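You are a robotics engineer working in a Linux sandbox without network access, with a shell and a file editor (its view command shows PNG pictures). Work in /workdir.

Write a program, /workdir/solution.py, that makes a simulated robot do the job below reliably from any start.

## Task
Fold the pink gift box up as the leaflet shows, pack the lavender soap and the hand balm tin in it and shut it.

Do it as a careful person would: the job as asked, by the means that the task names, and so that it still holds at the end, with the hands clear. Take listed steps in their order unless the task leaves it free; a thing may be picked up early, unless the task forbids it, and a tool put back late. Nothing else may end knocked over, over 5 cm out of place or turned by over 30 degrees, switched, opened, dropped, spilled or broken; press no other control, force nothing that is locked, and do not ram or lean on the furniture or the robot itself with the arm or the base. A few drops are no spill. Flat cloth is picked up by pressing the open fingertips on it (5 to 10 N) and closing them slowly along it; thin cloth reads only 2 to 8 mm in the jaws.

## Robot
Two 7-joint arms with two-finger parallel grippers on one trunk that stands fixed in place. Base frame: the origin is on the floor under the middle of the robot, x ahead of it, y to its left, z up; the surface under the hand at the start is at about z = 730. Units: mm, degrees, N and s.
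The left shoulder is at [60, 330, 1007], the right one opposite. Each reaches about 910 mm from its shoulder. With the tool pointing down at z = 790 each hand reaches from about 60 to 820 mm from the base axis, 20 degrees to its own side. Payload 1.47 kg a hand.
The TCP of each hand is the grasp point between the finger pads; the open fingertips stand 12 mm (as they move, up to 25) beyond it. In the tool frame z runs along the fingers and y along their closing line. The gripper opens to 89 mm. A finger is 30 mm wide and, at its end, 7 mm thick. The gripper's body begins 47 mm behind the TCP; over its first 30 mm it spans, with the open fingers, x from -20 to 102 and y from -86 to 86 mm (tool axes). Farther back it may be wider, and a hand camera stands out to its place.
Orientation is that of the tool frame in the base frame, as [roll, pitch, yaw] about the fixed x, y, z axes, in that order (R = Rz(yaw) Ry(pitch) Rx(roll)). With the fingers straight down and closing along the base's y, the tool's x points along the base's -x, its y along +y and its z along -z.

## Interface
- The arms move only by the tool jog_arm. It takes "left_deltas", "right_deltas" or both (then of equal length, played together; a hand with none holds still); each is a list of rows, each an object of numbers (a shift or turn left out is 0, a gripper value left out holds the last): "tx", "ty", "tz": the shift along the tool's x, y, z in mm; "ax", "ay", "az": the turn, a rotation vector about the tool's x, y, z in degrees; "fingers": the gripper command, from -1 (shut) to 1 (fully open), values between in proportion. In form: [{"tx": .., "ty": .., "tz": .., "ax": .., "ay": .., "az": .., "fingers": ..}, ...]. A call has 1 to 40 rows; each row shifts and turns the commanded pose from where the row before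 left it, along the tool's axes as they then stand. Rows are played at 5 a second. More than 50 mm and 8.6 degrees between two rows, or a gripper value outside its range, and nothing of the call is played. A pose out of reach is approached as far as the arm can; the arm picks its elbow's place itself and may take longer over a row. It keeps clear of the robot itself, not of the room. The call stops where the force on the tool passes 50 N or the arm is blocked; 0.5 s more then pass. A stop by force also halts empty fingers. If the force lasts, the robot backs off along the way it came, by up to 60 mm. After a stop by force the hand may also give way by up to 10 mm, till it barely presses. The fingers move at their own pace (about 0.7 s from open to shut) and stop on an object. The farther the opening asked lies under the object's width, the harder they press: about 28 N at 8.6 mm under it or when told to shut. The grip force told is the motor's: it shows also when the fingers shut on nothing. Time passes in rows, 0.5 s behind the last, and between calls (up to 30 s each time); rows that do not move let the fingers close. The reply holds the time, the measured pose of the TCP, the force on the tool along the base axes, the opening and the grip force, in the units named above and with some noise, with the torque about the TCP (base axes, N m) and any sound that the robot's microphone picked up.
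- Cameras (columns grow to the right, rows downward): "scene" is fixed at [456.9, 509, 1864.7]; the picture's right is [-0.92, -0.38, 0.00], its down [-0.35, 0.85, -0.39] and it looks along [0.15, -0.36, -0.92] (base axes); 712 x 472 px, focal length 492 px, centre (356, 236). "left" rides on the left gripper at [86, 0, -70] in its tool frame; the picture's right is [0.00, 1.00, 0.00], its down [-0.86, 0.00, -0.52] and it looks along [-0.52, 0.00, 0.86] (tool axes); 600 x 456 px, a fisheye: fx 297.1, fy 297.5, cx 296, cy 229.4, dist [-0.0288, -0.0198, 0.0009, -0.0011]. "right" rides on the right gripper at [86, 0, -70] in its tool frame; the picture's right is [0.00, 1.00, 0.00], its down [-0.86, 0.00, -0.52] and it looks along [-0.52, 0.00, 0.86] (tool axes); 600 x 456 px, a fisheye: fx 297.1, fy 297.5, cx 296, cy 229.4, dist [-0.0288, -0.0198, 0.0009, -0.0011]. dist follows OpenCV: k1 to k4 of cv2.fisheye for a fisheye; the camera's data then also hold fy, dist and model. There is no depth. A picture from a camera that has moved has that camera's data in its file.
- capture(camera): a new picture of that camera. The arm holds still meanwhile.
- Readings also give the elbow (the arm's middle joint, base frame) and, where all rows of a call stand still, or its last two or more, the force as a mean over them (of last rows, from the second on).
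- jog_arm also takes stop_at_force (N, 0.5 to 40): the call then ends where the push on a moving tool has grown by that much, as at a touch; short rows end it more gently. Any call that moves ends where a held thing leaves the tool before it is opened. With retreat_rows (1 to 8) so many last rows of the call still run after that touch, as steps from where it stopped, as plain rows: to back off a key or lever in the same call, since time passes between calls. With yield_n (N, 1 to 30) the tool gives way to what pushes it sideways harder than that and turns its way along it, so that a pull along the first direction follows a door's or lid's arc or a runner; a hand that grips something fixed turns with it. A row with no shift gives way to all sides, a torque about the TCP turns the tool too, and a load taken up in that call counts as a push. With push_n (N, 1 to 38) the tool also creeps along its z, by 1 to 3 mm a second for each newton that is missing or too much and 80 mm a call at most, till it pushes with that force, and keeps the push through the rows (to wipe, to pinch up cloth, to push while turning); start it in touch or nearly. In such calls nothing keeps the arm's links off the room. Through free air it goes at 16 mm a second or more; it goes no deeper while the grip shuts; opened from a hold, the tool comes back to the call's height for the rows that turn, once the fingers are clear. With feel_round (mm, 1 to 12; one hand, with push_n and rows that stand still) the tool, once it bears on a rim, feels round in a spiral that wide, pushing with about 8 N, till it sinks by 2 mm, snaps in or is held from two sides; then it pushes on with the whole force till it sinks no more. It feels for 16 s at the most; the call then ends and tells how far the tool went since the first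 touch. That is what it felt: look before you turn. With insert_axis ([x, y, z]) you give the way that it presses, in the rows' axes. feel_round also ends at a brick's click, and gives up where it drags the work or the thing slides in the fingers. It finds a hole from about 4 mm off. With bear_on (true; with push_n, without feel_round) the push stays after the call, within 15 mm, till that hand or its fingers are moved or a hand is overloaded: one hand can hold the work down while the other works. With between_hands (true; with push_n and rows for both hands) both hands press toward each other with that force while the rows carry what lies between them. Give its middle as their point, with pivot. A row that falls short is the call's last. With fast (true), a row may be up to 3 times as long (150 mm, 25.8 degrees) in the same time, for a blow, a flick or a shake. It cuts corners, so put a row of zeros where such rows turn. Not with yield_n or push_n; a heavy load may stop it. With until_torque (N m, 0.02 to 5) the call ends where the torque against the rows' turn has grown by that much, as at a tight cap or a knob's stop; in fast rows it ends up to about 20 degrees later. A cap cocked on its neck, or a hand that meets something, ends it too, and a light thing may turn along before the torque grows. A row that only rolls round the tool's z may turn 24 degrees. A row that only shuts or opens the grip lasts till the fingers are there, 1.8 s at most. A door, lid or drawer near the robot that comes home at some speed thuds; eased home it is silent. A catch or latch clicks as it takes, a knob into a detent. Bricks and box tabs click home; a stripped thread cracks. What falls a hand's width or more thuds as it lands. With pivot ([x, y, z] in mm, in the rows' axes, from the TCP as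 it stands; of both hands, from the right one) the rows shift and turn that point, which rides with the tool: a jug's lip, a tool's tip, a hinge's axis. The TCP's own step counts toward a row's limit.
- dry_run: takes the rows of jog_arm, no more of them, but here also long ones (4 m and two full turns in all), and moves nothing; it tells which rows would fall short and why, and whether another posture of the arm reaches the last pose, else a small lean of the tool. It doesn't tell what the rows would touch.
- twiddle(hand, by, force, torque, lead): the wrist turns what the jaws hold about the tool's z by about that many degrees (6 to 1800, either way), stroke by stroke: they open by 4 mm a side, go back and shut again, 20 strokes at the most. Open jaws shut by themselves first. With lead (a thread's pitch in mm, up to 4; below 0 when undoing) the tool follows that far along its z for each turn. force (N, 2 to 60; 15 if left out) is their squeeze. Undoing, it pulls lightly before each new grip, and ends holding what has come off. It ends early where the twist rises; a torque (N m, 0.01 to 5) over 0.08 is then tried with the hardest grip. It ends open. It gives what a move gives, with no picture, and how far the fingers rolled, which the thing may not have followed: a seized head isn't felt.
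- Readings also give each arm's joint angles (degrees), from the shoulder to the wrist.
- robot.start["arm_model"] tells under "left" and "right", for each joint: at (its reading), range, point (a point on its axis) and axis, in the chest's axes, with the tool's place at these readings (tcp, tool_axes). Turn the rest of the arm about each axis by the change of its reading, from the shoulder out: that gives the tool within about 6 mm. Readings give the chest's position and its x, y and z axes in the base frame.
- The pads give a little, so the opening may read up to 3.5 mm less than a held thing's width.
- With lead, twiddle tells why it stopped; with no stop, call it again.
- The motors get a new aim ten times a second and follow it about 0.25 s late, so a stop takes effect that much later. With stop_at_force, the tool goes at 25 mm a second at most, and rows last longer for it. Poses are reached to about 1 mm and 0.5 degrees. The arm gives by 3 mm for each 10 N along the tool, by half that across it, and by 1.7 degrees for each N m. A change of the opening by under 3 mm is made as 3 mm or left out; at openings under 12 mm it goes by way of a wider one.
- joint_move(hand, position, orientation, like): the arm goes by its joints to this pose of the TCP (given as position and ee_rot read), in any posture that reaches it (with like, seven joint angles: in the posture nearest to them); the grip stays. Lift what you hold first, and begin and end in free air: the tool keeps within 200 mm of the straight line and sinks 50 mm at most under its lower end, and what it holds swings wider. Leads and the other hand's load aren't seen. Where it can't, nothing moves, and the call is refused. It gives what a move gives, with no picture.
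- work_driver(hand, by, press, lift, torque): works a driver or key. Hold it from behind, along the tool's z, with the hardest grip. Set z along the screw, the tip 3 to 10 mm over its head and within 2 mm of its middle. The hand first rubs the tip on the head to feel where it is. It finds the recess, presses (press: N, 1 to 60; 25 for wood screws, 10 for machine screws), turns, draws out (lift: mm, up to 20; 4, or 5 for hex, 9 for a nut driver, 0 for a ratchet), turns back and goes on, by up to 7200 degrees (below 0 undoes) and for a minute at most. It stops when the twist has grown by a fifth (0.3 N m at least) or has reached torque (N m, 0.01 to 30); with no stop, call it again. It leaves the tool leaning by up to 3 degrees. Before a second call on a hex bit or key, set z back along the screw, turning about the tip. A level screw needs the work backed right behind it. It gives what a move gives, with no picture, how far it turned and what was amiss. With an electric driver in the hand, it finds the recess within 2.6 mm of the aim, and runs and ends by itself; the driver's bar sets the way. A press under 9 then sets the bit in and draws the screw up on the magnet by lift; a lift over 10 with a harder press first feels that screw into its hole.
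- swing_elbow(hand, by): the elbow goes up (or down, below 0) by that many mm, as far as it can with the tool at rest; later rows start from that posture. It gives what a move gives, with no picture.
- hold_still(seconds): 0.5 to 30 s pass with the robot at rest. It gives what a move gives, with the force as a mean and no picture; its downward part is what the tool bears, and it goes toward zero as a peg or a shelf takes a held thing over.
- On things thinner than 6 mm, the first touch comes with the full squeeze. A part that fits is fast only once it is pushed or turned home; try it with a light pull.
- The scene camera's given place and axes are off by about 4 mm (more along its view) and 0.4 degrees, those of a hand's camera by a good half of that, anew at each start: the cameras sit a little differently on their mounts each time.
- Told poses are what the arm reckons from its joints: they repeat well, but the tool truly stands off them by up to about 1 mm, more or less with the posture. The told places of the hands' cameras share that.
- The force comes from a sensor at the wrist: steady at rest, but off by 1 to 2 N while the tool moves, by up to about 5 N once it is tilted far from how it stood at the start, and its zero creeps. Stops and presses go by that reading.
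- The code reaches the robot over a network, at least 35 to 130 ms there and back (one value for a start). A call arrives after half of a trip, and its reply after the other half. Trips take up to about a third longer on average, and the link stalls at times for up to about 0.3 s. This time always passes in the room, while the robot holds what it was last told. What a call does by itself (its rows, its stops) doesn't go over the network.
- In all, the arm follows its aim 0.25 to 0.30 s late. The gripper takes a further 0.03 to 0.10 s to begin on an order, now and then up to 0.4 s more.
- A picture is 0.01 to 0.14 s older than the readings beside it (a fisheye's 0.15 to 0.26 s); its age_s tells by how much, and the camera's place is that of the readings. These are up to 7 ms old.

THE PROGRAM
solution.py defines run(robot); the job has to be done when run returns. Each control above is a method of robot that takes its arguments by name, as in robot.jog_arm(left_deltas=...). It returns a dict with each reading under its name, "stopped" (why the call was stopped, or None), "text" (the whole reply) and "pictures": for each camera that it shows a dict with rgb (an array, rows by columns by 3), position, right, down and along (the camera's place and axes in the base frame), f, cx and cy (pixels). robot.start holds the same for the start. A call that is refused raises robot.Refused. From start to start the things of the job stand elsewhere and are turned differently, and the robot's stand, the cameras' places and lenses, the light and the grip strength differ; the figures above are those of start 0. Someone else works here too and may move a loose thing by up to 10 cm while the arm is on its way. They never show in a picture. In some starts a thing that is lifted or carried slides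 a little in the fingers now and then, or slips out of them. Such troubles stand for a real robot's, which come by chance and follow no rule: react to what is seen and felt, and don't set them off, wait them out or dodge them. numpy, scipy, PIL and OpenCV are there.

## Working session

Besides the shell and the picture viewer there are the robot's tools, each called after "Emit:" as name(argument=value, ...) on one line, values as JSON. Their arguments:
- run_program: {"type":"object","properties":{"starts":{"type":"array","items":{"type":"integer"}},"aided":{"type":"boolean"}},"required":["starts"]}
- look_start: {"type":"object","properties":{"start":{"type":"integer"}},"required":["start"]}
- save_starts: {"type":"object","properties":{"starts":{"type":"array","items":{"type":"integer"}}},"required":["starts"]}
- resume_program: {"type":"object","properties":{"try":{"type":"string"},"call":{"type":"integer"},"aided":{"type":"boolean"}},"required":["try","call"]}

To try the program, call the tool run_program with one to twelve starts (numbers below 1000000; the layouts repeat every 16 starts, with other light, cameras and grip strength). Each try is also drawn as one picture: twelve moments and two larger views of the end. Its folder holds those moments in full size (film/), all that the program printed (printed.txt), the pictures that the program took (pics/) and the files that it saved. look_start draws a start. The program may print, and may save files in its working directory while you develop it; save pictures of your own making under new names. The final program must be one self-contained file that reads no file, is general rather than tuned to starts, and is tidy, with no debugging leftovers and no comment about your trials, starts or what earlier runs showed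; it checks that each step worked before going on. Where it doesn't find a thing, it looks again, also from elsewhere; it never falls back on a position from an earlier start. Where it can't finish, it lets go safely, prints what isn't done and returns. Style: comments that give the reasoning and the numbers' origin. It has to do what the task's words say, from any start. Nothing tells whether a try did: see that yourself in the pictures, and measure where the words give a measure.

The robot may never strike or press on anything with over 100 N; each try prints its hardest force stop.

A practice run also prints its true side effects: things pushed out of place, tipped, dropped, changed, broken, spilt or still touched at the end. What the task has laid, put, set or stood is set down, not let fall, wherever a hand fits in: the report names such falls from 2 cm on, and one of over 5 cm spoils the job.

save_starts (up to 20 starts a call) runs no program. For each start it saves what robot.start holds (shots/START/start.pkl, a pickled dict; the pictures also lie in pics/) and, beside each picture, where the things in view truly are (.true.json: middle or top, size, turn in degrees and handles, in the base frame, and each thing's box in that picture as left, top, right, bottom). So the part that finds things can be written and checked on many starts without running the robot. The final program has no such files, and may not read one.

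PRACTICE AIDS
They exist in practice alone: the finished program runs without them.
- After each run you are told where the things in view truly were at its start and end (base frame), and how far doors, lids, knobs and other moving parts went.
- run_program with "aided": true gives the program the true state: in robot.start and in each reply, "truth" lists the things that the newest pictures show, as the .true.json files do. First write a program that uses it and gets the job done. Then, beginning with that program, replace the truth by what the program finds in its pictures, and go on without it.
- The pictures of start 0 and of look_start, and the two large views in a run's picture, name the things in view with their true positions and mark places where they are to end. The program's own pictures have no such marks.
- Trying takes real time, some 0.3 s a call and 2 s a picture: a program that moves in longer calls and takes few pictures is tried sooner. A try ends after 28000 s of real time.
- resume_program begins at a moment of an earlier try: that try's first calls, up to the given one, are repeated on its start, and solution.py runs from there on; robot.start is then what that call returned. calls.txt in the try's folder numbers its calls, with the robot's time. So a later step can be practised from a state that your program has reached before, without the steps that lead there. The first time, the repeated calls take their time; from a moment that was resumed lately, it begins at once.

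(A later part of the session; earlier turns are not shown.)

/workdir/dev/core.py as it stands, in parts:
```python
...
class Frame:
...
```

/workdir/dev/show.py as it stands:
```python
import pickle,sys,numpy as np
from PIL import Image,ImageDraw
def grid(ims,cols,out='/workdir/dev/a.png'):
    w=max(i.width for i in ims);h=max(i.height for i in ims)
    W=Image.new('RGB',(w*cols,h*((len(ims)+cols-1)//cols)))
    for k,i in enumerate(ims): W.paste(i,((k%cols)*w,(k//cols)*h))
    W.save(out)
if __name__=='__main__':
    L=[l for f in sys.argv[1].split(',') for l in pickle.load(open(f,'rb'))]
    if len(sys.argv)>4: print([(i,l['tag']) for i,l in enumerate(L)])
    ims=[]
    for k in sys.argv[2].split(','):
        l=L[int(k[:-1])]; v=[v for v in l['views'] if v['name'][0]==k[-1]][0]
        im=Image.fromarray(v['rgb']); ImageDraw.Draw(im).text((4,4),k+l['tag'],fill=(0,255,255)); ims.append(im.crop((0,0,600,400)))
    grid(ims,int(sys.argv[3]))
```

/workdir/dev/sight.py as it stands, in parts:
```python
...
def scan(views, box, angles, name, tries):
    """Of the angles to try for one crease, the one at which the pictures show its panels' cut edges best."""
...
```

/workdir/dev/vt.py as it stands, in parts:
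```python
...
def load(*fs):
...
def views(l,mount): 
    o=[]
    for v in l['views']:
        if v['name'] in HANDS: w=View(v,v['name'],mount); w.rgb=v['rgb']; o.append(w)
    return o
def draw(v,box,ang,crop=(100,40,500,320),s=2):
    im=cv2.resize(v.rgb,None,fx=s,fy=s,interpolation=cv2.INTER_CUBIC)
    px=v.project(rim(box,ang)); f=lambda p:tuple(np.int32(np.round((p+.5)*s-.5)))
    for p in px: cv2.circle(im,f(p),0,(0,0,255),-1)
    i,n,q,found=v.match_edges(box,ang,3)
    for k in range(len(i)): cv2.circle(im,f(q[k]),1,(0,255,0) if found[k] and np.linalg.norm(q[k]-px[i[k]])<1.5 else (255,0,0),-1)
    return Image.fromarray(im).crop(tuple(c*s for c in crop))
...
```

```bash
cd /workdir && cat dev/steps.py
```

```text
X, Y = vec(1, 0, 0), vec(0, 1, 0)


def watch(h, target, bearing=0.0):
    eye = vec(*target[:2], TABLE + 400) + (vec(60, 170, 0) if h == "left" else vec(-30, -170, 0))
    while True:
        z = vec(*target[:2], TABLE) - eye
        z /= np.linalg.norm(z)
        y = np.cross(z, heading(bearing))
        y /= np.linalg.norm(y)
        R = np.c_[np.cross(y, z), y, z] @ turn((0, 1, 0), 20)
        p = eye - R @ (86, 0, -70)
        arm = p - 270 * R[:, 2] - vec(60, 330 * SIDE[h], 1007)
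        if np.linalg.norm(arm) < 590:
            return p, R
        eye[:2] -= 10 * arm[:2] / np.linalg.norm(arm[:2])


def aloft(h, p):
    shoulder = vec(60, 330 * SIDE[h], TABLE + 280)
    d = vec(*p[:2], TABLE + 280) - shoulder
    return shoulder + d * min(1, 570 / np.linalg.norm(d))


def rise(rig, h):
    p = rig.p[h]
    if p[2] < TABLE + 250:
        rig.path(h, [(vec(*p[:2], max(p[2], TABLE + 150)), rig.R[h]), (aloft(h, p), rig.R[h])])


def stand_by(rig, h, target, bearing=0.0):
    p, R = watch(h, target, bearing)
    if np.linalg.norm(rig.p[h] - p) > 30 or np.abs(rig.R[h] - R).max() > 0.1:
        rise(rig, h)
        rig.swing_to(h, p, R)


def come_over(rig, h, p, R):
    rise(rig, h)
    rig.swing_to(h, aloft(h, p), R)


def land(rig, h):
    rig.tare(h)
    if not rig.feel(h, -25 * UP):
        raise Trouble("nothing under the fingers")


def press(rig, hands, newtons):
    rig.holding.update(dict.fromkeys(hands, PRESS))
    for _ in range(10):
        miss = {h: rig.force(h) - newtons * UP for h in hands}
        if all(np.linalg.norm(m[:2]) < 3.5 and abs(m[2]) < 2 for m in miss.values()):
            break
        rig.play({h: [(rig.p[h] + np.clip(miss[h] / (4, 4, 2.5), -3.5, 3.5), rig.R[h])] for h in hands})


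def let_go(rig, h):
    rig.holding.pop(h, None)
    rig.by(h, 40 * UP)


SPOTS = ([(u, v) for u in (-85, 0, 82, 180, 245) for v in (-55, 0, 55)]
         + [(u, side * v) for u, v in ((0, 118), (0, 185), (-75, 105), (75, 105), (172, 108)) for side in (1, -1)])


def between(start, goal, share, spin):
    """Frames on the way from `start` to `goal`, turning by `spin`, as far as this share of it."""
    return [Frame(*(start.o + t * (goal.o - start.o))[:2], start.yaw + t * spin) for t in np.linspace(0, share, 13)]


def plan_drag(box, goal, edge):
    plans = []
    for share in (1, 0.7, 0.4, 0.2):
        way = between(box, goal, share, wrap(goal.yaw - box.yaw))
        tracks = [np.array([frame.at(*spot, 0) for frame in way]) for spot in SPOTS]
        left, right = ([t for t in tracks if t[:, 0].min() > edge + 22 and np.linalg.norm(t[:, :2] - (60, 330 * SIDE[h]), axis=1).max() < 685]
                       for h in HANDS)
        plans += [(min(np.linalg.norm(a[0] - b[0]), 280) + 100 * share + 0.1 * (a - b)[:, 1].min(), way, a, b)
                  for a in left for b in right if (a - b)[:, 1].min() > 150]
    if not plans:
        raise Trouble("the blank is out of the hands' reach")
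    _, way, *tracks = max(plans, key=lambda plan: plan[0])
    return way, dict(zip(HANDS, tracks))


def drag(rig, way, track, confirm):
    R = tool(heading((way[0].yaw - way[-1].yaw) / 2))
    rig.play({h: [(track[h][0] + 150 * UP, R, -1.0)] for h in HANDS})
    confirm()
    rig.play({h: [(track[h][0] + (TIP + 10) * UP, R)] for h in HANDS})
    for h in HANDS:
        land(rig, h)
    press(rig, HANDS, 10)
    rig.play({h: [(vec(*p[:2], rig.p[h][2]), turn(UP, frame.yaw - way[0].yaw) @ R) for p, frame in zip(track[h], way)] for h in HANDS},
             step=12, swing=4)
    rig.play({h: [(rig.p[h] + 15 * UP, rig.R[h])] for h in HANDS}, step=5)
    rig.holding.clear()


def corner(point, R, facing):
    """Pose that puts the shut fingertips' edge on the side `facing` at `point`."""
    return tcp(point, R, (0, 6 * np.sign(R[:, 1] @ facing), TIP))


def wall_pose(box, end, v, camera, angle, radius, lean):
    out = end * box.u
    point = box.at(end * 51, v, 0.8) + radius * (cos(angle) * out + sin(angle) * UP) + 0.8 * (sin(angle) * out - cos(angle) * UP)
    return corner(point, tool(camera, out, lean), -out)


def overfold(rig, h, pose, angle):
    for angle in range(angle, 161, 3):
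        rig.path(h, [pose(angle)])
        if rig.force(h)[2] > 6:
            break
    rig.path(h, [pose(angle)] * 36)
    return angle


def fold_front(rig, box, confirm):
    A, B = "left", "right"
    RA = tool(box.u, box.v, 40)
    pose = lambda *a: wall_pose(box, -1, -35, box.v, *a)
    arc = lambda a: pose(a, np.interp(a, (40, 100), (54, 45)), np.interp(a, (90, 150), (45, 28)))
    start = pose(-9, 85, 45)
    come_over(rig, B, *start)
    rig.play({A: [tcp(box.at(35, 40, 100), RA) + (-1.0,)], B: [(start[0] + 120 * UP, start[1], -1.0)]})
    confirm()
    rig.play({A: [tcp(box.at(35, 40, 15), RA)], B: [(start[0] + 50 * UP, start[1])]})
    land(rig, A)
    press(rig, [A], 15)
    rig.tare(B)
    rig.path(B, [start, pose(-14, 55, 45)], step=15)
    rig.path(B, [arc(a) for a in range(-10, 141, 6)], step=8)
    top = overfold(rig, B, arc, 143)
    rig.path(B, [arc(a) for a in range(top, 65, -8)] + [(arc(70)[0] - 20 * box.u, arc(70)[1])])
    let_go(rig, A)


def take_front(rig, h, box, v, R, tilt, confirm):
    R = turn(box.v, -tilt) @ R
    p, R = tcp(box.at(-51 - 0.6 * tilt, v, 34), R)
    come_over(rig, h, p - 110 * R[:, 2], R)
    rig.go(h, p - 110 * R[:, 2], R, jaws(52))
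    confirm()
    rig.go(h, p)
    rig.grip(h, -1.0)
    if not 1 < rig.opening(h) < 4:
        raise Trouble("the front wall is not in the jaws")
    rig.holding[h] = WALL


def carry(rig, h, box, goal):
    spin, local, R = wrap(goal.yaw - box.yaw - 90) + 90, box.of(rig.p[h]), rig.R[h]
    way = between(box, goal, 1, spin)
    rig.path(h, [(f.at(*local) + 1.5 * UP, turn(UP, f.yaw - box.yaw) @ R) for f in way] + [(goal.at(*local), turn(UP, spin) @ R)], step=15, swing=5)


def roll(rig, h, box, side, angle):
    """Tips the box about the base's edge opposite `side`."""
    pivot, T = box.at(0, -86 * side, 0), turn(box.u, side * angle)
    rig.go(h, pivot + T @ (rig.p[h] - pivot), T @ rig.R[h], step=8, swing=3)


def release(rig, h, box):
    tip, R = rig.p[h] + TIP * rig.R[h][:, 2], rig.R[h]
    rig.grip(h, jaws(14))
    rig.holding.pop(h, None)
    away = turn(box.v, -8) @ R
    rig.path(h, [tcp(tip - 2 * box.u, away), tcp(tip - 4 * box.u - 70 * R[:, 2], away), tcp(tip - 40 * box.u - 85 * R[:, 2], away)], step=20)


def fold_back(rig, box, confirm):
    A, B = "left", "right"
    RA = tool(-box.u, -box.v, 30)
    pose = lambda *a: wall_pose(box, 1, 30, -box.v, *a)
    arc = lambda a: pose(a, np.interp(a, (0, 40, 55, 70, 82, 95), (210, 202, 190, 170, 120, 48)), np.interp(a, (0, 30, 70, 95, 150), (38, 55, 58, 48, 28)))
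    start = pose(-3, 235, 35)
    come_over(rig, B, *start)
    rig.play({A: [tcp(box.at(0, -162, 150), RA) + (-1.0,)], B: [(start[0] + 180 * UP, start[1], -1.0)]})
    confirm()
    rig.play({A: [tcp(box.at(0, -162, 15), RA)], B: [(start[0] + 50 * UP, start[1])]})
    land(rig, A)
    press(rig, [A], 15)
    rig.tare(B)
    rig.path(B, [start, arc(-5)], step=10)
    rig.path(B, [arc(a) for a in range(-1, 141, 3)], step=15)
    top = overfold(rig, B, arc, 143)
    back = [pose(a, 48, np.interp(a, (70, 95, 150), (55, 48, 28))) for a in np.linspace(top, 70, 11)]
    rig.path(B, back + [(back[-1][0] + 50 * box.u, back[-1][1])])
    let_go(rig, A)


def tip_beyond(opening):
    return TIP - 12.3 * (opening / 88.8) ** 4


def flap_way(hinge, out, inward, R, keys):
    """keys: (along, depth, opening): the inner finger's pad `depth` inside the panel's plane, its tip `along` beyond the hinge."""
    flip = np.sign(R[:, 1] @ inward)
    return [tcp(hinge + along * out + depth * inward, R, (0, flip * opening / 2, tip_beyond(opening))) + (jaws(opening),)
            for along, depth, opening in keys]


def fold_ear(rig, h, box, side, end):
    out, inward = side * box.v, -end * box.u
    hinge = box.at(end * 52, side * 83.4, 26)
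    swung = lambda angle: cos(angle) * out + sin(angle) * inward
    hook = lambda angle: tcp(hinge + 47 * swung(angle) - 23 * swung(35) - 13 * swung(125) - 7 * UP, tool(-swung(35), swung(35), 62)) + (-1.0,)
    R = turn(box.v, -12 if end > 0 else 0) @ tool(-out, out, 62)
    way = lambda *keys: flap_way(hinge, out, inward, R, keys)
    start = hook(-28)
    rig.path(h, [(start[0] + 55 * out + 40 * UP,) + start[1:], start])
    rig.path(h, [hook(a) for a in range(-14, 57, 10)], step=8)
    rig.path(h, way((20, 27, 36), (0, 29, 36), (-14, 27, 34), (-17, 20, 24)), step=8)
    rig.path(h, way(*[(-17, 12.5, 15)] * 15))
    rig.path(h, way((-17, 19, 24), (-14, 27, 34), (20, 29, 36), (70, 29, 36)), step=8)


def fold_wing(rig, h, box, side):
    out, inward = side * box.v, -box.u
    R = tool(-out, out, 62)
    way = lambda *keys: flap_way(box.at(52, side * 77.5, 112), out, inward, R, keys)
    start, = way((38, -30, 0))
    rig.path(h, [(start[0] + 70 * out + 30 * UP,) + start[1:], start])
    rig.path(h, way((38, 0, 0), (32, 24, 32), (20, 38, 48), (0, 36, 46), (-14, 28, 38), (-19, 19, 24)), step=8)
    rig.path(h, way(*[(-21, 10, 12.5)] * 18))
    rig.path(h, way((-19, 20, 26), (-14, 30, 40), (20, 34, 46), (80, 34, 46)), step=8)


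def press_tab(rig, h, box, side, confirm):
    out = side * box.v
    R = tool(-out, out, 15)
    come_over(rig, h, box.at(0, side * 130, 0), R)
    rig.go(h, *tcp(box.at(-8, side * 130, 200), R), -1.0)
    confirm()
    rig.path(h, [tcp(box.at(-8, side * 76, 100), R), tcp(box.at(-8, side * 76, 76), R)])
    land(rig, h)
    press(rig, [h], 14)
    let_go(rig, h)
    rig.by(h, 80 * out)


def grasp(name, place):
    return tcp(place.at(0, 0, SIZE[name][2] / 2), tool(place.u, place.u, 10), (0, 0, tip_beyond(SIZE[name][1])))


def pick(rig, h, name, place, play):
    width = SIZE[name][1]
    p, R = grasp(name, place)
    rig.path(h, [(p + 100 * UP, R, jaws(width + 2 * play)), (p + 22 * UP, R)])
    if rig.feel(h, -22 * UP, 6, 5):
        raise Trouble(f"a finger came down on the {name}")
    rig.grip(h, jaws(width + 8))
    rig.grip(h, jaws(width - 5))
    if abs(rig.opening(h) - width) > 3.5:
        raise Trouble(f"the {name} is not in the jaws")
    rig.holding[h] = name


def set_down(rig, h, drop, play, aside=0.0):
    width = SIZE[rig.holding[h]][1]
    rig.feel(h, -drop * UP, 3)
    del rig.holding[h]
    rig.by(h, 0.8 * UP + aside, fingers=jaws(width + 2 * play))
    rig.path(h, [(rig.p[h], rig.R[h])] * 2 + [(rig.p[h] + 50 * UP, rig.R[h])], step=25)


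def park(rig, h, spot):
    p, R = grasp(rig.holding[h], spot)
    rig.path(h, [(rig.p[h] + 12 * UP, rig.R[h]), (p + 12 * UP, R)], step=25)
    set_down(rig, h, 16, 10)


def pack(rig, h, box, v):
    name, side = rig.holding[h], np.sign(box.of(rig.p[h])[1])
    p, R = grasp(name, Frame(*box.at(1, v, 0)[:2], wrap(box.yaw + 180), TABLE + CARD))
    beside = p + (200 * side - v) * box.v - 20 * box.u
    way = [(rig.p[h] + 12 * UP, rig.R[h]), (beside + 12 * UP, R), (beside + 80 * UP, R)]
    rig.path(h, way + [(p + 80 * UP - 12 * box.u, R), (p + 68 * UP, R)], step=25)
    if rig.feel(h, -45 * UP, 3, 4):
        rig.path(h, [(p + 80 * UP - 12 * box.u, R)] + way[:0:-1], step=25)
        raise Trouble(f"the {name} met the box's rim")
    set_down(rig, h, 27, 3.5, -2 * np.sign(v) * box.v)
    rig.path(h, [(p + 110 * UP - 15 * box.u, R), (beside + 120 * UP, R)], step=25)


def crease_tuck(rig, h, box, side):
    out = side * box.v
    R = tool(-out, out, 65)
    crease = box.at(51, 0, 162.5)
    p, R = tcp(crease + 48 * out + 27 * UP, R)
    rig.path(h, [(p + 90 * out + 10 * UP, R, jaws(60)), (p, R)]); rig.grip(h, -1.0)
    def pose(a):
        T = turn(box.v, -a)
        return crease + T @ (p - crease), T @ R
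    for a in (40,80,115):
        rig.path(h, [pose(b) for b in np.linspace(a-35, a, 6)], step=10)
    rig.path(h, [pose(115)] * 12 + [pose(a) for a in range(110, 60, -8)])
    rig.grip(h, jaws(24)); rig.by(h, 90 * out)


def shut_lid(rig, h, box, confirm):
    R, gap = tool(SIDE[h] * Y), 46

    def lid(angle, radius):
        return box.at(51, 0, 62.8) + radius * (cos(angle) * UP - sin(angle) * box.u)

    def die(angle, tuck):
        """Both fingertips at one height, the back one on the lid, the front one on the tuck."""
        slope = np.tan(np.radians(angle))
        depth = (gap + 0.5) / (slope + np.tan(np.radians(180 - angle - tuck)))
        return flap_way(lid(angle, 99.7), UP, -box.u, R, [(-depth - 2.6, gap - 0.5 - depth * slope + 1, gap)])[0]

    def push(angle, opening):
        """The back fingertip on the middle of the lid."""
        return flap_way(lid(angle, 50), UP, -box.u, R, [(-1.8, opening + 1.5, opening)])[0]

    way = flap_way(lid(0, 99.7), UP, -box.u, R, [(85, 34, gap), (40, 34, gap), (12, 34, gap), (-3, 36, gap)])
    come_over(rig, h, *way[0][:2])
    rig.path(h, way[:1])
    confirm()
    rig.path(h, way[1:2])
    rig.path(h, way[2:], step=6)
    for a,t in [(8,100),(20,104),(32,108),(42,113),(48,116),(54,116),(58,116),(62,114)]:
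        rig.path(h, [die(a,t)], step=5)
    for a,rr in [(66,46),(71,52),(78,52),(84,58),(92,58)]:
        rig.path(h, [push(a,rr)], step=5)
    rig.path(h, [push(92,58)]*40)
    rig.by(h, 40*UP, step=5)


def raise_side(rig, h, box, side):
    out, holder = side * box.v, OTHER[h]

    def pose(angle, radius, lean):
        point = box.at(-6, side * 85.8, 0.8) + radius * (cos(angle) * out + sin(angle) * UP) + 0.8 * (sin(angle) * out - cos(angle) * UP)
        return corner(point, tool(-box.u, out, lean), -out) + (-1.0,)

    start = pose(6, 150, 46)
    rig.path(h, [(start[0] + 60 * UP,) + start[1:], start])
    roll(rig, holder, box, side, 9)
    rig.path(h, [pose(7, 112, 46), pose(12, 112, 50)], step=10)
    roll(rig, holder, box, side, -9)
    rig.path(h, [pose(a, 108, np.interp(a, (12, 35), (50, 62))) for a in range(15, 71, 5)], step=12)


def roll_side(rig, h, box, side):
    out = side * box.v
    top = box.at(-6, side * 85.8, 63)

    def pose(angle, lever, opening, lean):
        """The inner finger's pad edge at `lever` from the wall's top, `angle` from upright."""
        R = tool(-box.u, out, lean)
        point = top + lever * (cos(angle) * UP - sin(angle) * out)
        return tcp(point, R, (0, -np.sign(R[:, 1] @ out) * opening / 2, tip_beyond(opening))) + (jaws(opening),)

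    keys = np.array([(-48,54,0,62),(-25,46,50,62),(10,46,56,62),(45,48,56,55),(70,48,56,43),(90,47,55,30),(110,46,49,20),(135,45,35,10),(155,44,21,4),(166,44,12.5,0)],float)
    for i,(a, b) in enumerate(zip(keys, keys[1:])):
        rig.path(h, [pose(*(a + t * (b - a))) for t in (.25,.5,.75,1)], step=10)
    p,R,_=pose(173,44,7,0); rig.go(h,p,R); rig.grip(h,-1.0)
    rig.grip(h,jaws(24)); rig.by(h,70*UP)
```

```bash
cd /workdir && cat dev/core.py; cat dev/debug.py dev/m1.py dev/vt.py
```

```text
import re
from contextlib import suppress

import cv2
import numpy as np
from scipy.ndimage import map_coordinates
from scipy.spatial.transform import Rotation

HANDS = ("left", "right")
OTHER = {"left": "right", "right": "left"}
SIDE = {"left": 1.0, "right": -1.0}
UP = np.array([0.0, 0.0, 1.0])
TABLE = 730.0
CARD = 1.6
TIP = 24.8
TIP_OPEN = 12.5
PRESS, WALL = "press", "front wall"
DOWN = np.diag([1.0, -1.0, -1.0])


class Trouble(Exception):
    pass


def vec(*a):
    return np.array(a, float)


def turn(axis, degrees):
    return Rotation.from_rotvec(np.radians(degrees) * np.asarray(axis, float)).as_matrix()


def heading(degrees):
    return vec(np.cos(np.radians(degrees)), np.sin(np.radians(degrees)), 0)


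def azimuth(d):
    return np.degrees(np.arctan2(d[1], d[0]))


def wrap(degrees):
    return (degrees + 180) % 360 - 180


def sin(d):
    return np.sin(np.radians(d))


def cos(d):
    return np.cos(np.radians(d))


def tool(camera, toward=None, lean=0.0):
    R = turn(UP, azimuth(camera)) @ DOWN
    return R if toward is None else turn(np.cross(UP, toward), lean) @ R


def jaws(width):
    return float(np.clip(width / 44.4 - 1, -1, 1))


class Frame:
    def __init__(self, x, y, yaw, z=TABLE):
        self.o, self.yaw = vec(x, y, z), yaw
        self.u, self.v = heading(yaw), heading(yaw + 90)

    def at(self, u, v, z):
        return self.o + u * self.u + v * self.v + z * UP

    def of(self, p):
        d = np.asarray(p) - self.o
        return np.stack([d @ self.u, d @ self.v, d[..., 2]], -1)

    def near(self, other, dx, dy, degrees):
        return np.all(np.abs([*(self.o - other.o)[:2], wrap(self.yaw - other.yaw)]) < (dx, dy, degrees))


class Chain:
    def __init__(self, model, chest):
        self.at = np.array(model["at"], float)
        self.limits = np.array(model["range"], float)
        self.points = np.array(model["point"]) + chest
        axes = np.array(model["axis"], float)
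        self.axes = axes / np.linalg.norm(axes, axis=1)[:, None]
        self.tcp = np.array(model["tcp"]) + chest
        self.tool = Rotation.from_matrix(np.array(model["tool_axes"]).T).as_matrix()

    def forward(self, q):
        turns = Rotation.from_rotvec(self.axes * np.radians(q - self.at)[:, None]).as_matrix()
        R, t, points, axes = np.eye(3), np.zeros(3), [], []
        for Ri, c, w in zip(turns, self.points, self.axes):
            points.append(R @ c + t)
            axes.append(R @ w)
            t, R = t + R @ (c - Ri @ c), R @ Ri
        return R @ self.tcp + t, R @ self.tool, np.array(points), np.array(axes)

    def solve(self, p, R):
        """Joint angles for a pose, with the third joint at 0: the elbow then stands over the arm, clear of the robot's stand."""
        found, free = [], np.arange(7) != 2
        for twist, roll in ((-70, -100), (-70, 100), (70, -100), (70, 100)):
            q = vec(azimuth(p - 250 * R[:, 2] - self.points[0]), 10, 0, 110, twist, 60, roll)
            for _ in range(30):
                pq, Rq, points, axes = self.forward(q)
                miss = np.r_[(p - pq) / 300, Rotation.from_matrix(R @ Rq.T).as_rotvec()]
                J = np.vstack([np.cross(axes, pq - points).T / 300, axes.T]) * free
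                step = np.degrees(J.T @ np.linalg.solve(J @ J.T + 1e-3 * np.eye(6), miss))
                q = np.clip(q + step / max(1, np.abs(step).max() / 20), self.limits[:, 0] + 2, self.limits[:, 1] - 2)
            found.append((1e4 * np.linalg.norm(miss) + abs(q[4]) + abs(q[6]) + 300 * (q[5] < 0), q.tolist()))
        return min(found)[1]


class Rig:
    def __init__(self, robot):
        self.robot, self.reply = robot, robot.start
        self.p, self.R, self.holding, self.clicks = {}, {}, {}, 0
        self.zero = {h: np.zeros(3) for h in HANDS}
        self.chain = {h: Chain(robot.start["arm_model"][h], np.array(robot.start["chest position"])) for h in HANDS}
        for h in HANDS:
            self.sync(h)

    def position(self, h):
        return np.array(self.reply[h + "_position"], float)

    def axes(self, h):
        return Rotation.from_euler("xyz", self.reply[h + "_ee_rot"], degrees=True).as_matrix()

    def force(self, h):
        return np.array(self.reply[h + "_wrist_force"], float) - self.zero[h]

    def tare(self, h):
        self.zero[h] = self.zero[h] + self.force(h)

    def opening(self, h):
        return self.reply[h + "_opening"]

    def tip(self, h, off=(0, 0, TIP)):
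        return self.position(h) + self.axes(h) @ off

    def sync(self, h):
        self.p[h], self.R[h] = self.position(h), self.axes(h)

    def call(self, control, **arguments):
        try:
            self.reply = getattr(self.robot, control)(**arguments)
        except self.robot.Refused as refusal:
            raise Trouble(f"a move was refused ({refusal})")
        self.clicks += "click" in str(self.reply.get("heard"))

    def play(self, ways, step=40.0, swing=8.0, **options):
        """ways: for each hand a list of (position, axes[, fingers])."""
        rows = {h: [] for h in HANDS if h in ways or h in self.holding}
        now, leg = {h: (self.p[h], self.R[h]) for h in rows}, []
        for k in range(len(next(iter(ways.values())))):
            goal = {h: ways[h][k] if h in ways else now[h] for h in rows}
            twist = {h: Rotation.from_matrix(now[h][1].T @ goal[h][1]).as_rotvec(degrees=True) for h in rows}
            n = max(max(np.linalg.norm(goal[h][0] - now[h][0]) / step, np.linalg.norm(twist[h]) / swing) for h in rows)
            n = max(1, int(np.ceil(n)))
            leg += [k] * n
            for h in rows:
                R, each = now[h][1], Rotation.from_rotvec(twist[h] / n, degrees=True).as_matrix()
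                for i in range(n):
                    row = dict(zip(("tx", "ty", "tz", "ax", "ay", "az"), map(float, [*R.T @ (goal[h][0] - now[h][0]) / n, *twist[h] / n])))
                    if i == 0 and len(goal[h]) > 2:
                        row["fingers"] = goal[h][2]
                    rows[h].append(row)
                    R = R @ each
                now[h] = goal[h][:2]
        for i in range(0, len(next(iter(rows.values()))), 40):
            self.call("jog_arm", **{h + "_deltas": r[i:i + 40] for h, r in rows.items()}, **options)
            if self.reply["stopped"]:
                break
        for h in rows:
            if self.reply["stopped"] and h in ways:
                self.sync(h)
            else:
                self.p[h], self.R[h] = now[h]
                if np.linalg.norm(self.position(h) - self.p[h]) > 8 + np.linalg.norm(self.force(h)) / 1.3:
                    self.sync(h)
                    raise Trouble(f"the {h} hand fell short of its aim")
        why = self.reply["stopped"]
        if why and "held thing left" in why:
            for h, what in list(self.holding.items()):
                if f"{h} hand" in why and what != PRESS:
                    del self.holding[h]
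                    raise Trouble(f"the {what} slipped from the {h} hand")
            done = leg[min(i + int(re.search(r"\d+", why).group()) - 1, len(leg) - 1)]
            return self.play({h: way[done:] for h, way in ways.items()}, step, swing, **options)
        if why and "stop_at_force" not in options:
            raise Trouble(why)
        return not why

    def path(self, h, way, **options):
        return self.play({h: way}, **options)

    def go(self, h, p, R=None, fingers=None, **options):
        goal = (np.asarray(p, float), self.R[h] if R is None else R)
        return self.path(h, [goal if fingers is None else goal + (fingers,)], **options)

    def by(self, h, d, **options):
        return self.go(h, self.p[h] + d, **options)

    def grip(self, h, fingers):
        return self.go(h, self.p[h], fingers=fingers)

    def feel(self, h, d, force=2.0, step=2.0):
        return not self.by(h, d, step=step, stop_at_force=force)

    def swing_to(self, h, p, R):
        self.call("joint_move", hand=h, position=[float(c) for c in p], like=self.chain[h].solve(p, R),
                  orientation=Rotation.from_matrix(R).as_euler("xyz", degrees=True).tolist())
        self.sync(h)


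def tcp(point, R, off=(0, 0, TIP)):
    return point - R @ np.asarray(off, float), R


# ---- dev hooks
import pickle, sys
np.set_printoptions(precision=1,suppress=True,linewidth=250)
def sh(n): return ''.join(w[0] for w in n.split()[3:]) if len(n.split())>4 else n.split()[-1]
def kn(k): return k if isinstance(k,str) else ''.join(w[0] for w in k[0].split())+'+-'[k[1]<0]
NM={'front wall':'front','back wall':'back','lid':'lid','tuck flap':'tuck'}
for s_,n_ in ((1,'left'),(-1,'right')):
    for a_,b_ in (('front ear','front ear'),('back ear','back ear'),('lid wing','wing'),('outer wall','outer'),('wall top','top'),('inner wall','inner')): NM[f'pink gift box {n_} {a_}'[14:]]=(b_,s_)
def tb(d):
    if 'pink gift box' not in d: return None
    b=d['pink gift box']; y=np.radians(b['yaw']+90)
    ref={'back wall':(51,0),'front wall':(-51,0),'left outer wall':(0,85.8),'right outer wall':(0,-85.8)}
    A=[(0,0)];Q=[b['centre'][:2]]
    for n,p in ref.items():
        if 'pink gift box '+n in d: A.append(p);Q.append(d['pink gift box '+n]['pivot'][:2])
    A=np.array(A,float)@[1,1j];Q=np.array(Q)@[1,1j]
    k=np.sum((Q-Q.mean())*np.conj(A-A.mean()))+15000*np.exp(1j*y); k/=abs(k); c=Q.mean()-k*A.mean()
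    return Frame(c.real,c.imag,np.degrees(np.angle(k)))
QS=False
class Spy:
    def __init__(s,r):
        s.r=r; s.start=r.start; s.Refused=r.Refused; s.pos={}; s.ang={}; s.last=r.start; s.n=0; s.log=open('spy.txt','w'); s.looks=[]; s.views=[]; s.truth={}; s.peak={}
        if 'arm_model' not in r.start:
            o=pickle.load(open('/workdir/shots/5/start.pkl','rb')); r.start['arm_model']=o['arm_model']; r.start['chest position']=o['chest position']
        s.note(r.start,'start')
    def note(s,o,n):
        l=o if 'left_position' in o else s.last; ch=''
        f=sys._getframe(2); st=[]
        while f and len(st)<2:
            if f.f_code.co_name not in ('call','play','path','go','by','grip','feel','swing_to','<listcomp>','<lambda>','pictures','step','w'): st.append(f'{f.f_code.co_name}:{f.f_lineno}' if not st else f.f_code.co_name)
            f=f.f_back
        for t in o.get('truth',[]):
            if t['name'] in ('pink gift box',SOAP,TIN):
                c=np.r_[t['centre'],t['yaw'],t.get('tilt',0)]; old=s.pos.get(t['name'])
                if old is None or np.abs(c-old).max()>1.5:
                    ch+=f" {t['name'][:4]}{c.astype(int)}"; s.pos[t['name']]=c
                    if old is not None and np.linalg.norm((c-old)[:3])>12:
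                        d=[min(np.linalg.norm(np.array(k[h+'_position'])-old[:3]) for h in HANDS) for k in (s.last,l)]
                        if d[0]>(200 if 'box' in t['name'] else 45): print(f"  MOVED {t['name']} {old}->{c} call {s.n} {st} tcp dist {d[0]:.0f}->{d[1]:.0f}")
            elif 'now' in t:
                k=NM[t['name'][14:]]
                if abs(t['now']-s.ang.get(k,0))>1.5: ch+=f" {kn(k)}={t['now']:.0f}"; s.ang[k]=t['now']
        hs=[h for h in HANDS if np.linalg.norm(np.subtract(l[h+'_position'],s.last[h+'_position']))>.5 or abs(l[h+'_opening']-s.last[h+'_opening'])>.5 or np.linalg.norm(l[h+'_wrist_force'])>4]
        for h in HANDS: k=st[0].split(':')[0]; s.peak[k]=max(s.peak.get(k,0),round(np.linalg.norm(l[h+'_wrist_force'])))
        s.last=l
        print(s.n,l['time'],*st,*[f"{h[0]}{np.array(l[h+'_position']).astype(int)} F{np.array(l[h+'_wrist_force']).round().astype(int)} o{l[h+'_opening']}" for h in hs],(o.get('stopped') or '')[:70],o.get('heard') or '',ch,*[x[:200] for x in o.get('text','').split('\n') if n in('jog_arm','joint_move') and x.strip() and not x.startswith(('left','right','time','chest','stop','heard'))],*[f"Q{h[0]}{np.round(l[h+'_joint angles']).astype(int)}" for h in hs if QS],file=s.log,flush=True)
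    def __getattr__(s,n):
        def f(**k):
            o=getattr(s.r,n)(**k); s.n+=1; s.note(o,n)
            if n=='capture':
                v=dict(o['pictures'][k['camera']]); v['name']=k['camera']; s.views.append(v); s.truth.update({t['name']:t for t in o.get('truth',[])})
            else: s.views=[]; s.truth={}
            return o
        return f
def hook(cls,name,after):
    fn=getattr(cls,name)
    def w(self,*a,**k):
        try: o=fn(self,*a,**k)
        except Trouble as e: after(self,name+'FAIL',None,a); raise
        after(self,name,o,a); return o
    setattr(cls,name,w)
LASTFIT=[]
_fit=fit
def fit(*a,**k):
    o=_fit(*a,**k); LASTFIT[:]=o; return o
def logged(job,name,o,a):
    s=job.rig.robot; T=tb(s.truth); b=job.box if name in('look','survey') else (LASTFIT[0] if LASTFIT else None)
    s.looks.append(dict(tag=name,views=s.views[-2:],truth=s.truth,time=s.last['time'],call=s.n,true_angles=dict(s.ang),state=(job.box and (*job.box.o[:2],job.box.yaw),dict(job.angles),dict(job.mount),job.edge,dict(job.rig.holding))))
    if name.startswith('spot'): print('  SEE',a[0],o and (o.o[:2],o.yaw),s.truth.get(a[0],{}).get('centre'),file=s.log,flush=True); return
    cr=a[1] if len(a)>1 else ()
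    print('  SEE',name,len(s.looks)-1,b and np.r_[b.o[:2],wrap(b.yaw)],'err',T and b and np.r_[(b.o-T.o)[:2],wrap(b.yaw-T.yaw)],f'q={LASTFIT[2]:.2f}' if LASTFIT else '',*[f'{kn(k)}={job.angles[k]:.0f}/{s.ang.get(k,0):.0f}' for k in cr],file=s.log,flush=True)
for n_ in ('look','confirm','survey','spot'): hook(Job,n_,logged)
_run=run
def run(robot):
    s=Spy(robot)
    try: _run(s)
    finally:
        pickle.dump(s.looks,open('looks.pkl','wb')); print('peaks',{k:v for k,v in s.peak.items() if v>8},'end',*[f'{kn(k)}={v:.0f}' for k,v in s.ang.items()])

def resumed(robot,run_,k):
    """A Job in the state that look k of that run left."""
    s=Spy(robot); j=Job(s); b,ang,m,e,hold=pickle.load(open(f'/workdir/runs/{run_}/looks.pkl','rb'))[k]['state']
    j.box=Frame(*b); j.angles=ang; j.mount.update(m); j.edge=e; j.rig.holding.update(hold); return j
def run(robot):
    j=resumed(robot,'045_start7',15)
    try: fold_front(j.rig,j.box,lambda:0)
    except Trouble as e: print(e,j.rig.reply['text'])
import pickle,sys,time
exec(open('/workdir/dev/core.py').read()+open('/workdir/dev/sight.py').read())
np.set_printoptions(precision=2,suppress=True,linewidth=200)
sys.path.insert(0,'/workdir/dev')
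from show import grid,Image
NM={'front wall':'front','back wall':'back','lid':'lid','tuck flap':'tuck'}
for s,n in ((1,'left'),(-1,'right')):
    for a,b in (('front ear','front ear'),('back ear','back ear'),('lid wing','wing'),('outer wall','outer'),('wall top','top'),('inner wall','inner')): NM[f'{n} {a}']=(b,s)
def load(*fs):
    L=[]
    for f in fs:
        ang={k:0.0 for k in list(BLANK)[1:]} if not L else ang
        for l in pickle.load(open(f,'rb')):
            for n,t in l['truth'].items():
                if 'now' in t: ang[NM[n[14:]]]=t['now']
            l['angles']=dict(ang); l['box']=tb(l['truth']); L.append(l)
    return L
def tb(d):
    if 'pink gift box' not in d: return None
    b=d['pink gift box']; y=np.radians(b['yaw']+90)
    ref={'back wall':(51,0),'front wall':(-51,0),'left outer wall':(0,85.8),'right outer wall':(0,-85.8)}
    A=[(0,0)];Q=[b['centre'][:2]]
    for n,p in ref.items():
        if 'pink gift box '+n in d: A.append(p);Q.append(d['pink gift box '+n]['pivot'][:2])
    A=np.array(A,float)@[1,1j];Q=np.array(Q)@[1,1j]
    k=np.sum((Q-Q.mean())*np.conj(A-A.mean()))+15000*np.exp(1j*y); k/=abs(k); c=Q.mean()-k*A.mean()
    return Frame(c.real,c.imag,np.degrees(np.angle(k)))
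def views(l,mount): 
    o=[]
    for v in l['views']:
        if v['name'] in HANDS: w=View(v,v['name'],mount); w.rgb=v['rgb']; o.append(w)
    return o
def draw(v,box,ang,crop=(100,40,500,320),s=2):
    im=cv2.resize(v.rgb,None,fx=s,fy=s,interpolation=cv2.INTER_CUBIC)
    px=v.project(rim(box,ang)); f=lambda p:tuple(np.int32(np.round((p+.5)*s-.5)))
    for p in px: cv2.circle(im,f(p),0,(0,0,255),-1)
    i,n,q,found=v.match_edges(box,ang,3)
    for k in range(len(i)): cv2.circle(im,f(q[k]),1,(0,255,0) if found[k] and np.linalg.norm(q[k]-px[i[k]])<1.5 else (255,0,0),-1)
    return Image.fromarray(im).crop(tuple(c*s for c in crop))
def err(b,t): return np.r_[(b.o-t.o)[:2],wrap(b.yaw-t.yaw)] if t else None
```

```bash
cd /workdir && grep -n "SEE" runs/047_start*/spy.txt | cut -c1-260 | tail -60
```

```text
runs/047_start12/spy.txt:144:  SEE confirm 17 [626.3 -39.9 179.9] err [ 0.3 -0.9 -0.1] q=0.80
runs/047_start12/spy.txt:169:  SEE look 18 [ 627.7  -39.5 -180. ] err [ 1.6 -0.4  0.1] q=0.83 back=88/88
runs/047_start12/spy.txt:174:  SEE confirm 19 [ 628.6  -38.5 -179.8] err [2.6 0.6 0.2] q=0.82
runs/047_start12/spy.txt:181:  SEE look 20 [556.    2.6 179.8] err [ 2.   0.6 -0.2] q=0.67
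runs/047_start12/spy.txt:198:  SEE look 21 [556.9   2.9 179.6] err [ 2.1  1.1 -0.2] q=0.74 fe-=4/87 be-=90/87
runs/047_start12/spy.txt:209:  SEE look 22 [556.8   3.2 179.6] err [ 2.   1.4 -0.2] q=0.68 fe-=4/88 be-=92/87
runs/047_start12/spy.txt:220:  SEE look 23 [556.8   3.5 179.6] err [ 2.   1.7 -0.2] q=0.69 fe-=4/90 be-=94/87
runs/047_start2/spy.txt:15:  SEE survey 0 [557.2 -32.2  52.9] err [-0.1 -0.6 -0.1] q=0.95
runs/047_start2/spy.txt:16:  SEE lavender soap (array([523., 264.]), -90) [524.0, 265.0, 739.0]
runs/047_start2/spy.txt:17:  SEE hand balm tin (array([ 531., -282.]), 0) [531.0, -282.0, 739.0]
runs/047_start2/spy.txt:21:  SEE lavender soap (array([524., 265.]), 81) [524.0, 265.0, 739.0]
runs/047_start2/spy.txt:34:  SEE look 4 [557.3 -31.9  52.9] err [-0.1 -0.3 -0.1] q=0.95
runs/047_start2/spy.txt:39:  SEE lavender soap (array([483., 424.]), -18) [485.0, 425.0, 739.0]
runs/047_start2/spy.txt:43:  SEE lavender soap (array([486., 424.]), -15) [485.0, 425.0, 739.0]
runs/047_start2/spy.txt:53:  SEE lavender soap (array([467., 448.]), 0) [470.0, 450.0, 739.0]
runs/047_start2/spy.txt:59:  SEE look 8 [557.2 -32.2  52.9] err [-0.2 -0.6 -0.1] q=0.95
runs/047_start2/spy.txt:63:  SEE hand balm tin (array([ 530., -283.]), 0) [531.0, -282.0, 739.0]
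runs/047_start2/spy.txt:73:  SEE hand balm tin (array([ 552., -451.]), 0) [553.0, -450.0, 739.0]
runs/047_start2/spy.txt:78:  SEE look 11 [557.  -32.   52.9] err [-0.4 -0.4 -0.1] q=0.94
runs/047_start2/spy.txt:82:  SEE confirm 12 [557.2 -33.1  53. ] err [-0.2 -1.5 -0. ] q=0.86
runs/047_start2/spy.txt:98:  SEE look 13 [439.7 -11.9   6.3] err [0.  0.  0.2] q=0.94
runs/047_start2/spy.txt:102:  SEE confirm 14 [439.  -12.6   6.3] err [-0.6 -0.6  0.1] q=0.83
runs/047_start2/spy.txt:116:  SEE look 15 [427.6  -2.1   1. ] err [-0.4 -0.   0.2] q=0.94
runs/047_start2/spy.txt:121:  SEE confirm 16 [427.6  -3.4   1.1] err [-0.4 -1.4  0.2] q=0.90
runs/047_start2/spy.txt:142:  SEE look 17 [428.9  -2.7   1.6] err [-0.1 -0.3 -0. ] q=0.89 front=87/87
runs/047_start2/spy.txt:147:  SEE confirm 18 [428.1  -2.1   1.5] err [-0.9  0.3 -0.2] q=0.88
runs/047_start2/spy.txt:158:  SEE look 19 [551.6 -42.5 179.9] err [-0.4 -0.  -0. ] q=0.88
runs/047_start2/spy.txt:163:  SEE confirm 20 [552.7 -42.8 179.9] err [ 0.8 -0.1  0. ] q=0.89
runs/047_start2/spy.txt:186:  SEE look 21 [ 553.7  -42.5 -179.3] err [-0.2 -0.4 -0.2] q=0.84 back=87/87
runs/047_start2/spy.txt:191:  SEE confirm 22 [ 554.5  -42.5 -179.2] err [ 0.6 -0.2 -0. ] q=0.75
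runs/047_start2/spy.txt:198:  SEE look 23 [ 521.9    0.4 -179.9] err [-0.1  0.4  0.1] q=0.07
runs/047_start2/spy.txt:214:  SEE look 24 [ 522.6   -0.  -179.9] err [ 0.6 -0.   0.1] q=0.74 fe-=4/85 be-=86/86
runs/047_start2/spy.txt:225:  SEE look 25 [521.8   0.6 179.9] err [-0.2  0.6 -0.1] q=0.38 fe-=4/89 be-=88/86
runs/047_start2/spy.txt:236:  SEE look 26 [522.3   0.5 179.9] err [ 0.3  0.5 -0.1] q=0.74 fe-=4/90 be-=88/86
runs/047_start7/spy.txt:15:  SEE survey 0 [602.7  35.7 -68.1] err [0.4 0.7 0. ] q=0.95
runs/047_start7/spy.txt:16:  SEE lavender soap (array([561., 348.]), -36) [562.0, 350.0, 739.0]
runs/047_start7/spy.txt:17:  SEE hand balm tin (array([ 597., -254.]), 0) [596.0, -255.0, 739.0]
runs/047_start7/spy.txt:21:  SEE lavender soap (array([562., 351.]), -36) [562.0, 350.0, 739.0]
runs/047_start7/spy.txt:31:  SEE lavender soap (array([520., 452.]), 0) [523.0, 452.0, 739.0]
runs/047_start7/spy.txt:37:  SEE look 5 [602.8  35.7 -68.1] err [ 0.4  0.7 -0. ] q=0.96
runs/047_start7/spy.txt:41:  SEE hand balm tin (array([ 594., -256.]), 0) [596.0, -255.0, 739.0]
runs/047_start7/spy.txt:51:  SEE hand balm tin (array([ 603., -449.]), 0) [603.0, -449.0, 739.0]
runs/047_start7/spy.txt:56:  SEE look 8 [602.9  35.6 -68.1] err [ 0.5  0.6 -0. ] q=0.94
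runs/047_start7/spy.txt:60:  SEE confirm 9 [601.4  35.  -68.2] err [-1.  0. -0.] q=0.91
runs/047_start7/spy.txt:75:  SEE look 10 [515.   12.6 -22.8] err [-0.  -0.1  0. ] q=0.93
runs/047_start7/spy.txt:79:  SEE confirm 11 [515.1  12.5 -23.1] err [ 0.1 -0.2 -0.3] q=0.76
runs/047_start7/spy.txt:94:  SEE look 12 [483.    2.6  -3.7] err [-0.2  0.2  0.1] q=0.96
runs/047_start7/spy.txt:98:  SEE confirm 13 [482.5   1.8  -3.9] err [-0.8 -0.5 -0. ] q=0.77
runs/047_start7/spy.txt:114:  SEE look 14 [478.2   0.7  -1.2] err [-0.  -0.1 -0.1] q=0.95
runs/047_start7/spy.txt:119:  SEE confirm 15 [478.1   0.2  -0.9] err [-0.1 -0.6  0.1] q=0.92
runs/047_start7/spy.txt:140:  SEE look 16 [479.1   0.8  -0.6] err [0.1 0.2 0.2] q=0.90 front=88/87
runs/047_start7/spy.txt:145:  SEE confirm 17 [478.3   1.   -0.6] err [-0.7  0.4  0.2] q=0.88
runs/047_start7/spy.txt:157:  SEE look 18 [602.  -42.2 179.8] err [ 0.2  0.3 -0. ] q=0.88
runs/047_start7/spy.txt:162:  SEE confirm 19 [602.2 -42.6 179.9] err [0.3 0.1 0. ] q=0.81
runs/047_start7/spy.txt:187:  SEE look 20 [ 602.9  -41.9 -179.7] err [0.9 0.2 0.3] q=0.74 back=89/89
runs/047_start7/spy.txt:192:  SEE confirm 21 [ 603.1  -41.1 -179.6] err [1.2 0.7 0.2] q=0.63
runs/047_start7/spy.txt:199:  SEE look 22 [ 523.9   -0.  -179.7] err [-0.3  0.8  0. ] q=0.08
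runs/047_start7/spy.txt:215:  SEE look 23 [525.5   0.6 180. ] err [ 0.5  0.6 -0. ] q=0.10 fe-=4/84 be-=88/87
runs/047_start7/spy.txt:226:  SEE look 24 [ 525.7    0.6 -180. ] err [0.7 0.6 0. ] q=0.09 fe-=4/88 be-=90/87
runs/047_start7/spy.txt:237:  SEE look 25 [525.2   0.1 179.9] err [ 0.2  0.1 -0.1] q=0.08 fe-=4/90 be-=88/87
```

```bash
cd /workdir && cat > dev/t3.py <<'E'
from vt import *
ims=[]
for s,k in ((2,24),(7,23),(12,21)):
    L=pickle.load(open(f'/workdir/runs/047_start{s}/looks.pkl','rb')); l=L[k]
    b,ang,m,e,hold=l['state']; vs=views(l,m); box=Frame(*b)
    ta={**dict.fromkeys(ang,0.0),**l['true_angles']}
    print(s,hold,{k:round(v) for k,v in ta.items() if abs(v)>1})
    for v in vs:
        for n in (('front ear',-1),('back ear',-1)):
            t=np.arange(-16.,111,6); a,sc=scan([v],box,ta,n,t); print(v.hand,n,a,np.round(np.array(sc)*100).astype(int))
        ims.append(draw(v,box,ta,crop=(0,0,600,456),s=1) if 0 else Image.fromarray(v.rgb))
grid(ims,2).save('/workdir/pics/t.png')
E
cat dev/show.py; cd dev && python3 t3.py
```

```text
import pickle,sys,numpy as np
from PIL import Image,ImageDraw
def grid(ims,cols,out='/workdir/dev/a.png'):
    w=max(i.width for i in ims);h=max(i.height for i in ims)
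    W=Image.new('RGB',(w*cols,h*((len(ims)+cols-1)//cols)))
    for k,i in enumerate(ims): W.paste(i,((k%cols)*w,(k//cols)*h))
    W.save(out)
if __name__=='__main__':
    L=[l for f in sys.argv[1].split(',') for l in pickle.load(open(f,'rb'))]
    if len(sys.argv)>4: print([(i,l['tag']) for i,l in enumerate(L)])
    ims=[]
    for k in sys.argv[2].split(','):
        l=L[int(k[:-1])]; v=[v for v in l['views'] if v['name'][0]==k[-1]][0]
        im=Image.fromarray(v['rgb']); ImageDraw.Draw(im).text((4,4),k+l['tag'],fill=(0,255,255)); ims.append(im.crop((0,0,600,400)))
    grid(ims,int(sys.argv[3]))
2 {'right': 'front wall'} {'front': 87, 'back': 87, ('front ear', 1): -8, ('back ear', 1): -1, ('front ear', -1): 85, ('back ear', -1): 86}
left ('front ear', -1) 2.0 [13 24 63 97 32 23 25 26 28 28 30 36 37 42 45 56 87 85 56 47 45 41]
left ('back ear', -1) 86.0 [25 27 35 37 25 43 43 42 40 41 45 49 46 49 42 56 77 89 73 70 66 61]
right ('front ear', -1) 2.0 [ 8  4 19 66 54 32 26 20 19 16 19 14 15 15 21 25 39 63 43 36 29 25]
right ('back ear', -1) 86.0 [21 20 13 14 10  7  8 11 14 10 11 13 14 15 17 25 42 80 61 53 42 40]
7 {'right': 'front wall'} {'front': 88, 'back': 84, ('front ear', 1): -9, ('back ear', 1): -9, ('front ear', -1): 84, ('back ear', -1): 87}
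left ('front ear', -1) 2.0 [ 17  26  71 100  47  22  22  22  22  25  26  32  33  39  43  55  84  78  50  47  47  40]
left ('back ear', -1) 86.0 [16 22 34 31 18 19 23 23 25 24 30 36 39 40 39 49 70 91 73 64 61 60]
right ('front ear', -1) 2.0 [ 8 14 41 72 54 34 27 18 18 16 19 13 17 20 18 22 29 57 45 36 34 33]
right ('back ear', -1) 92.0 [25 25 21 12 11 13  9 12  9 10 10 12  9 13 14 15 26 56 59 50 50 38]
12 {'right': 'front wall'} {'front': 87, 'back': 87, ('front ear', 1): -13, ('back ear', 1): -7, ('front ear', -1): 87, ('back ear', -1): 87}
left ('front ear', -1) 2.0 [11 21 56 97 44 24 21 24 24 25 24 27 28 30 32 41 62 85 63 53 45 43]
left ('back ear', -1) 86.0 [26 29 39 32 16 22 29 30 29 29 33 42 44 48 41 45 56 75 70 65 54 53]
right ('front ear', -1) 8.0 [ 4  7 24 38 59 40 27 24 22 22 23 17 16 21 16 21 19 28 51 45 34 32]
right ('back ear', -1) 92.0 [19 16 12 10  9  9 12 15  8  9  9 10 12 10 11 17 25 49 72 55 49 42]Traceback (most recent call last):
  File "/workdir/dev/t3.py", line 12, in <module>
    grid(ims,2).save('/workdir/pics/t.png')
    ^^^^^^^^^^^^^^^^
AttributeError: 'NoneType' object has no attribute 'save'
```

View /workdir/pics/t.png

```text
The path /workdir/pics/t.png does not exist. Please provide a valid path.
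```

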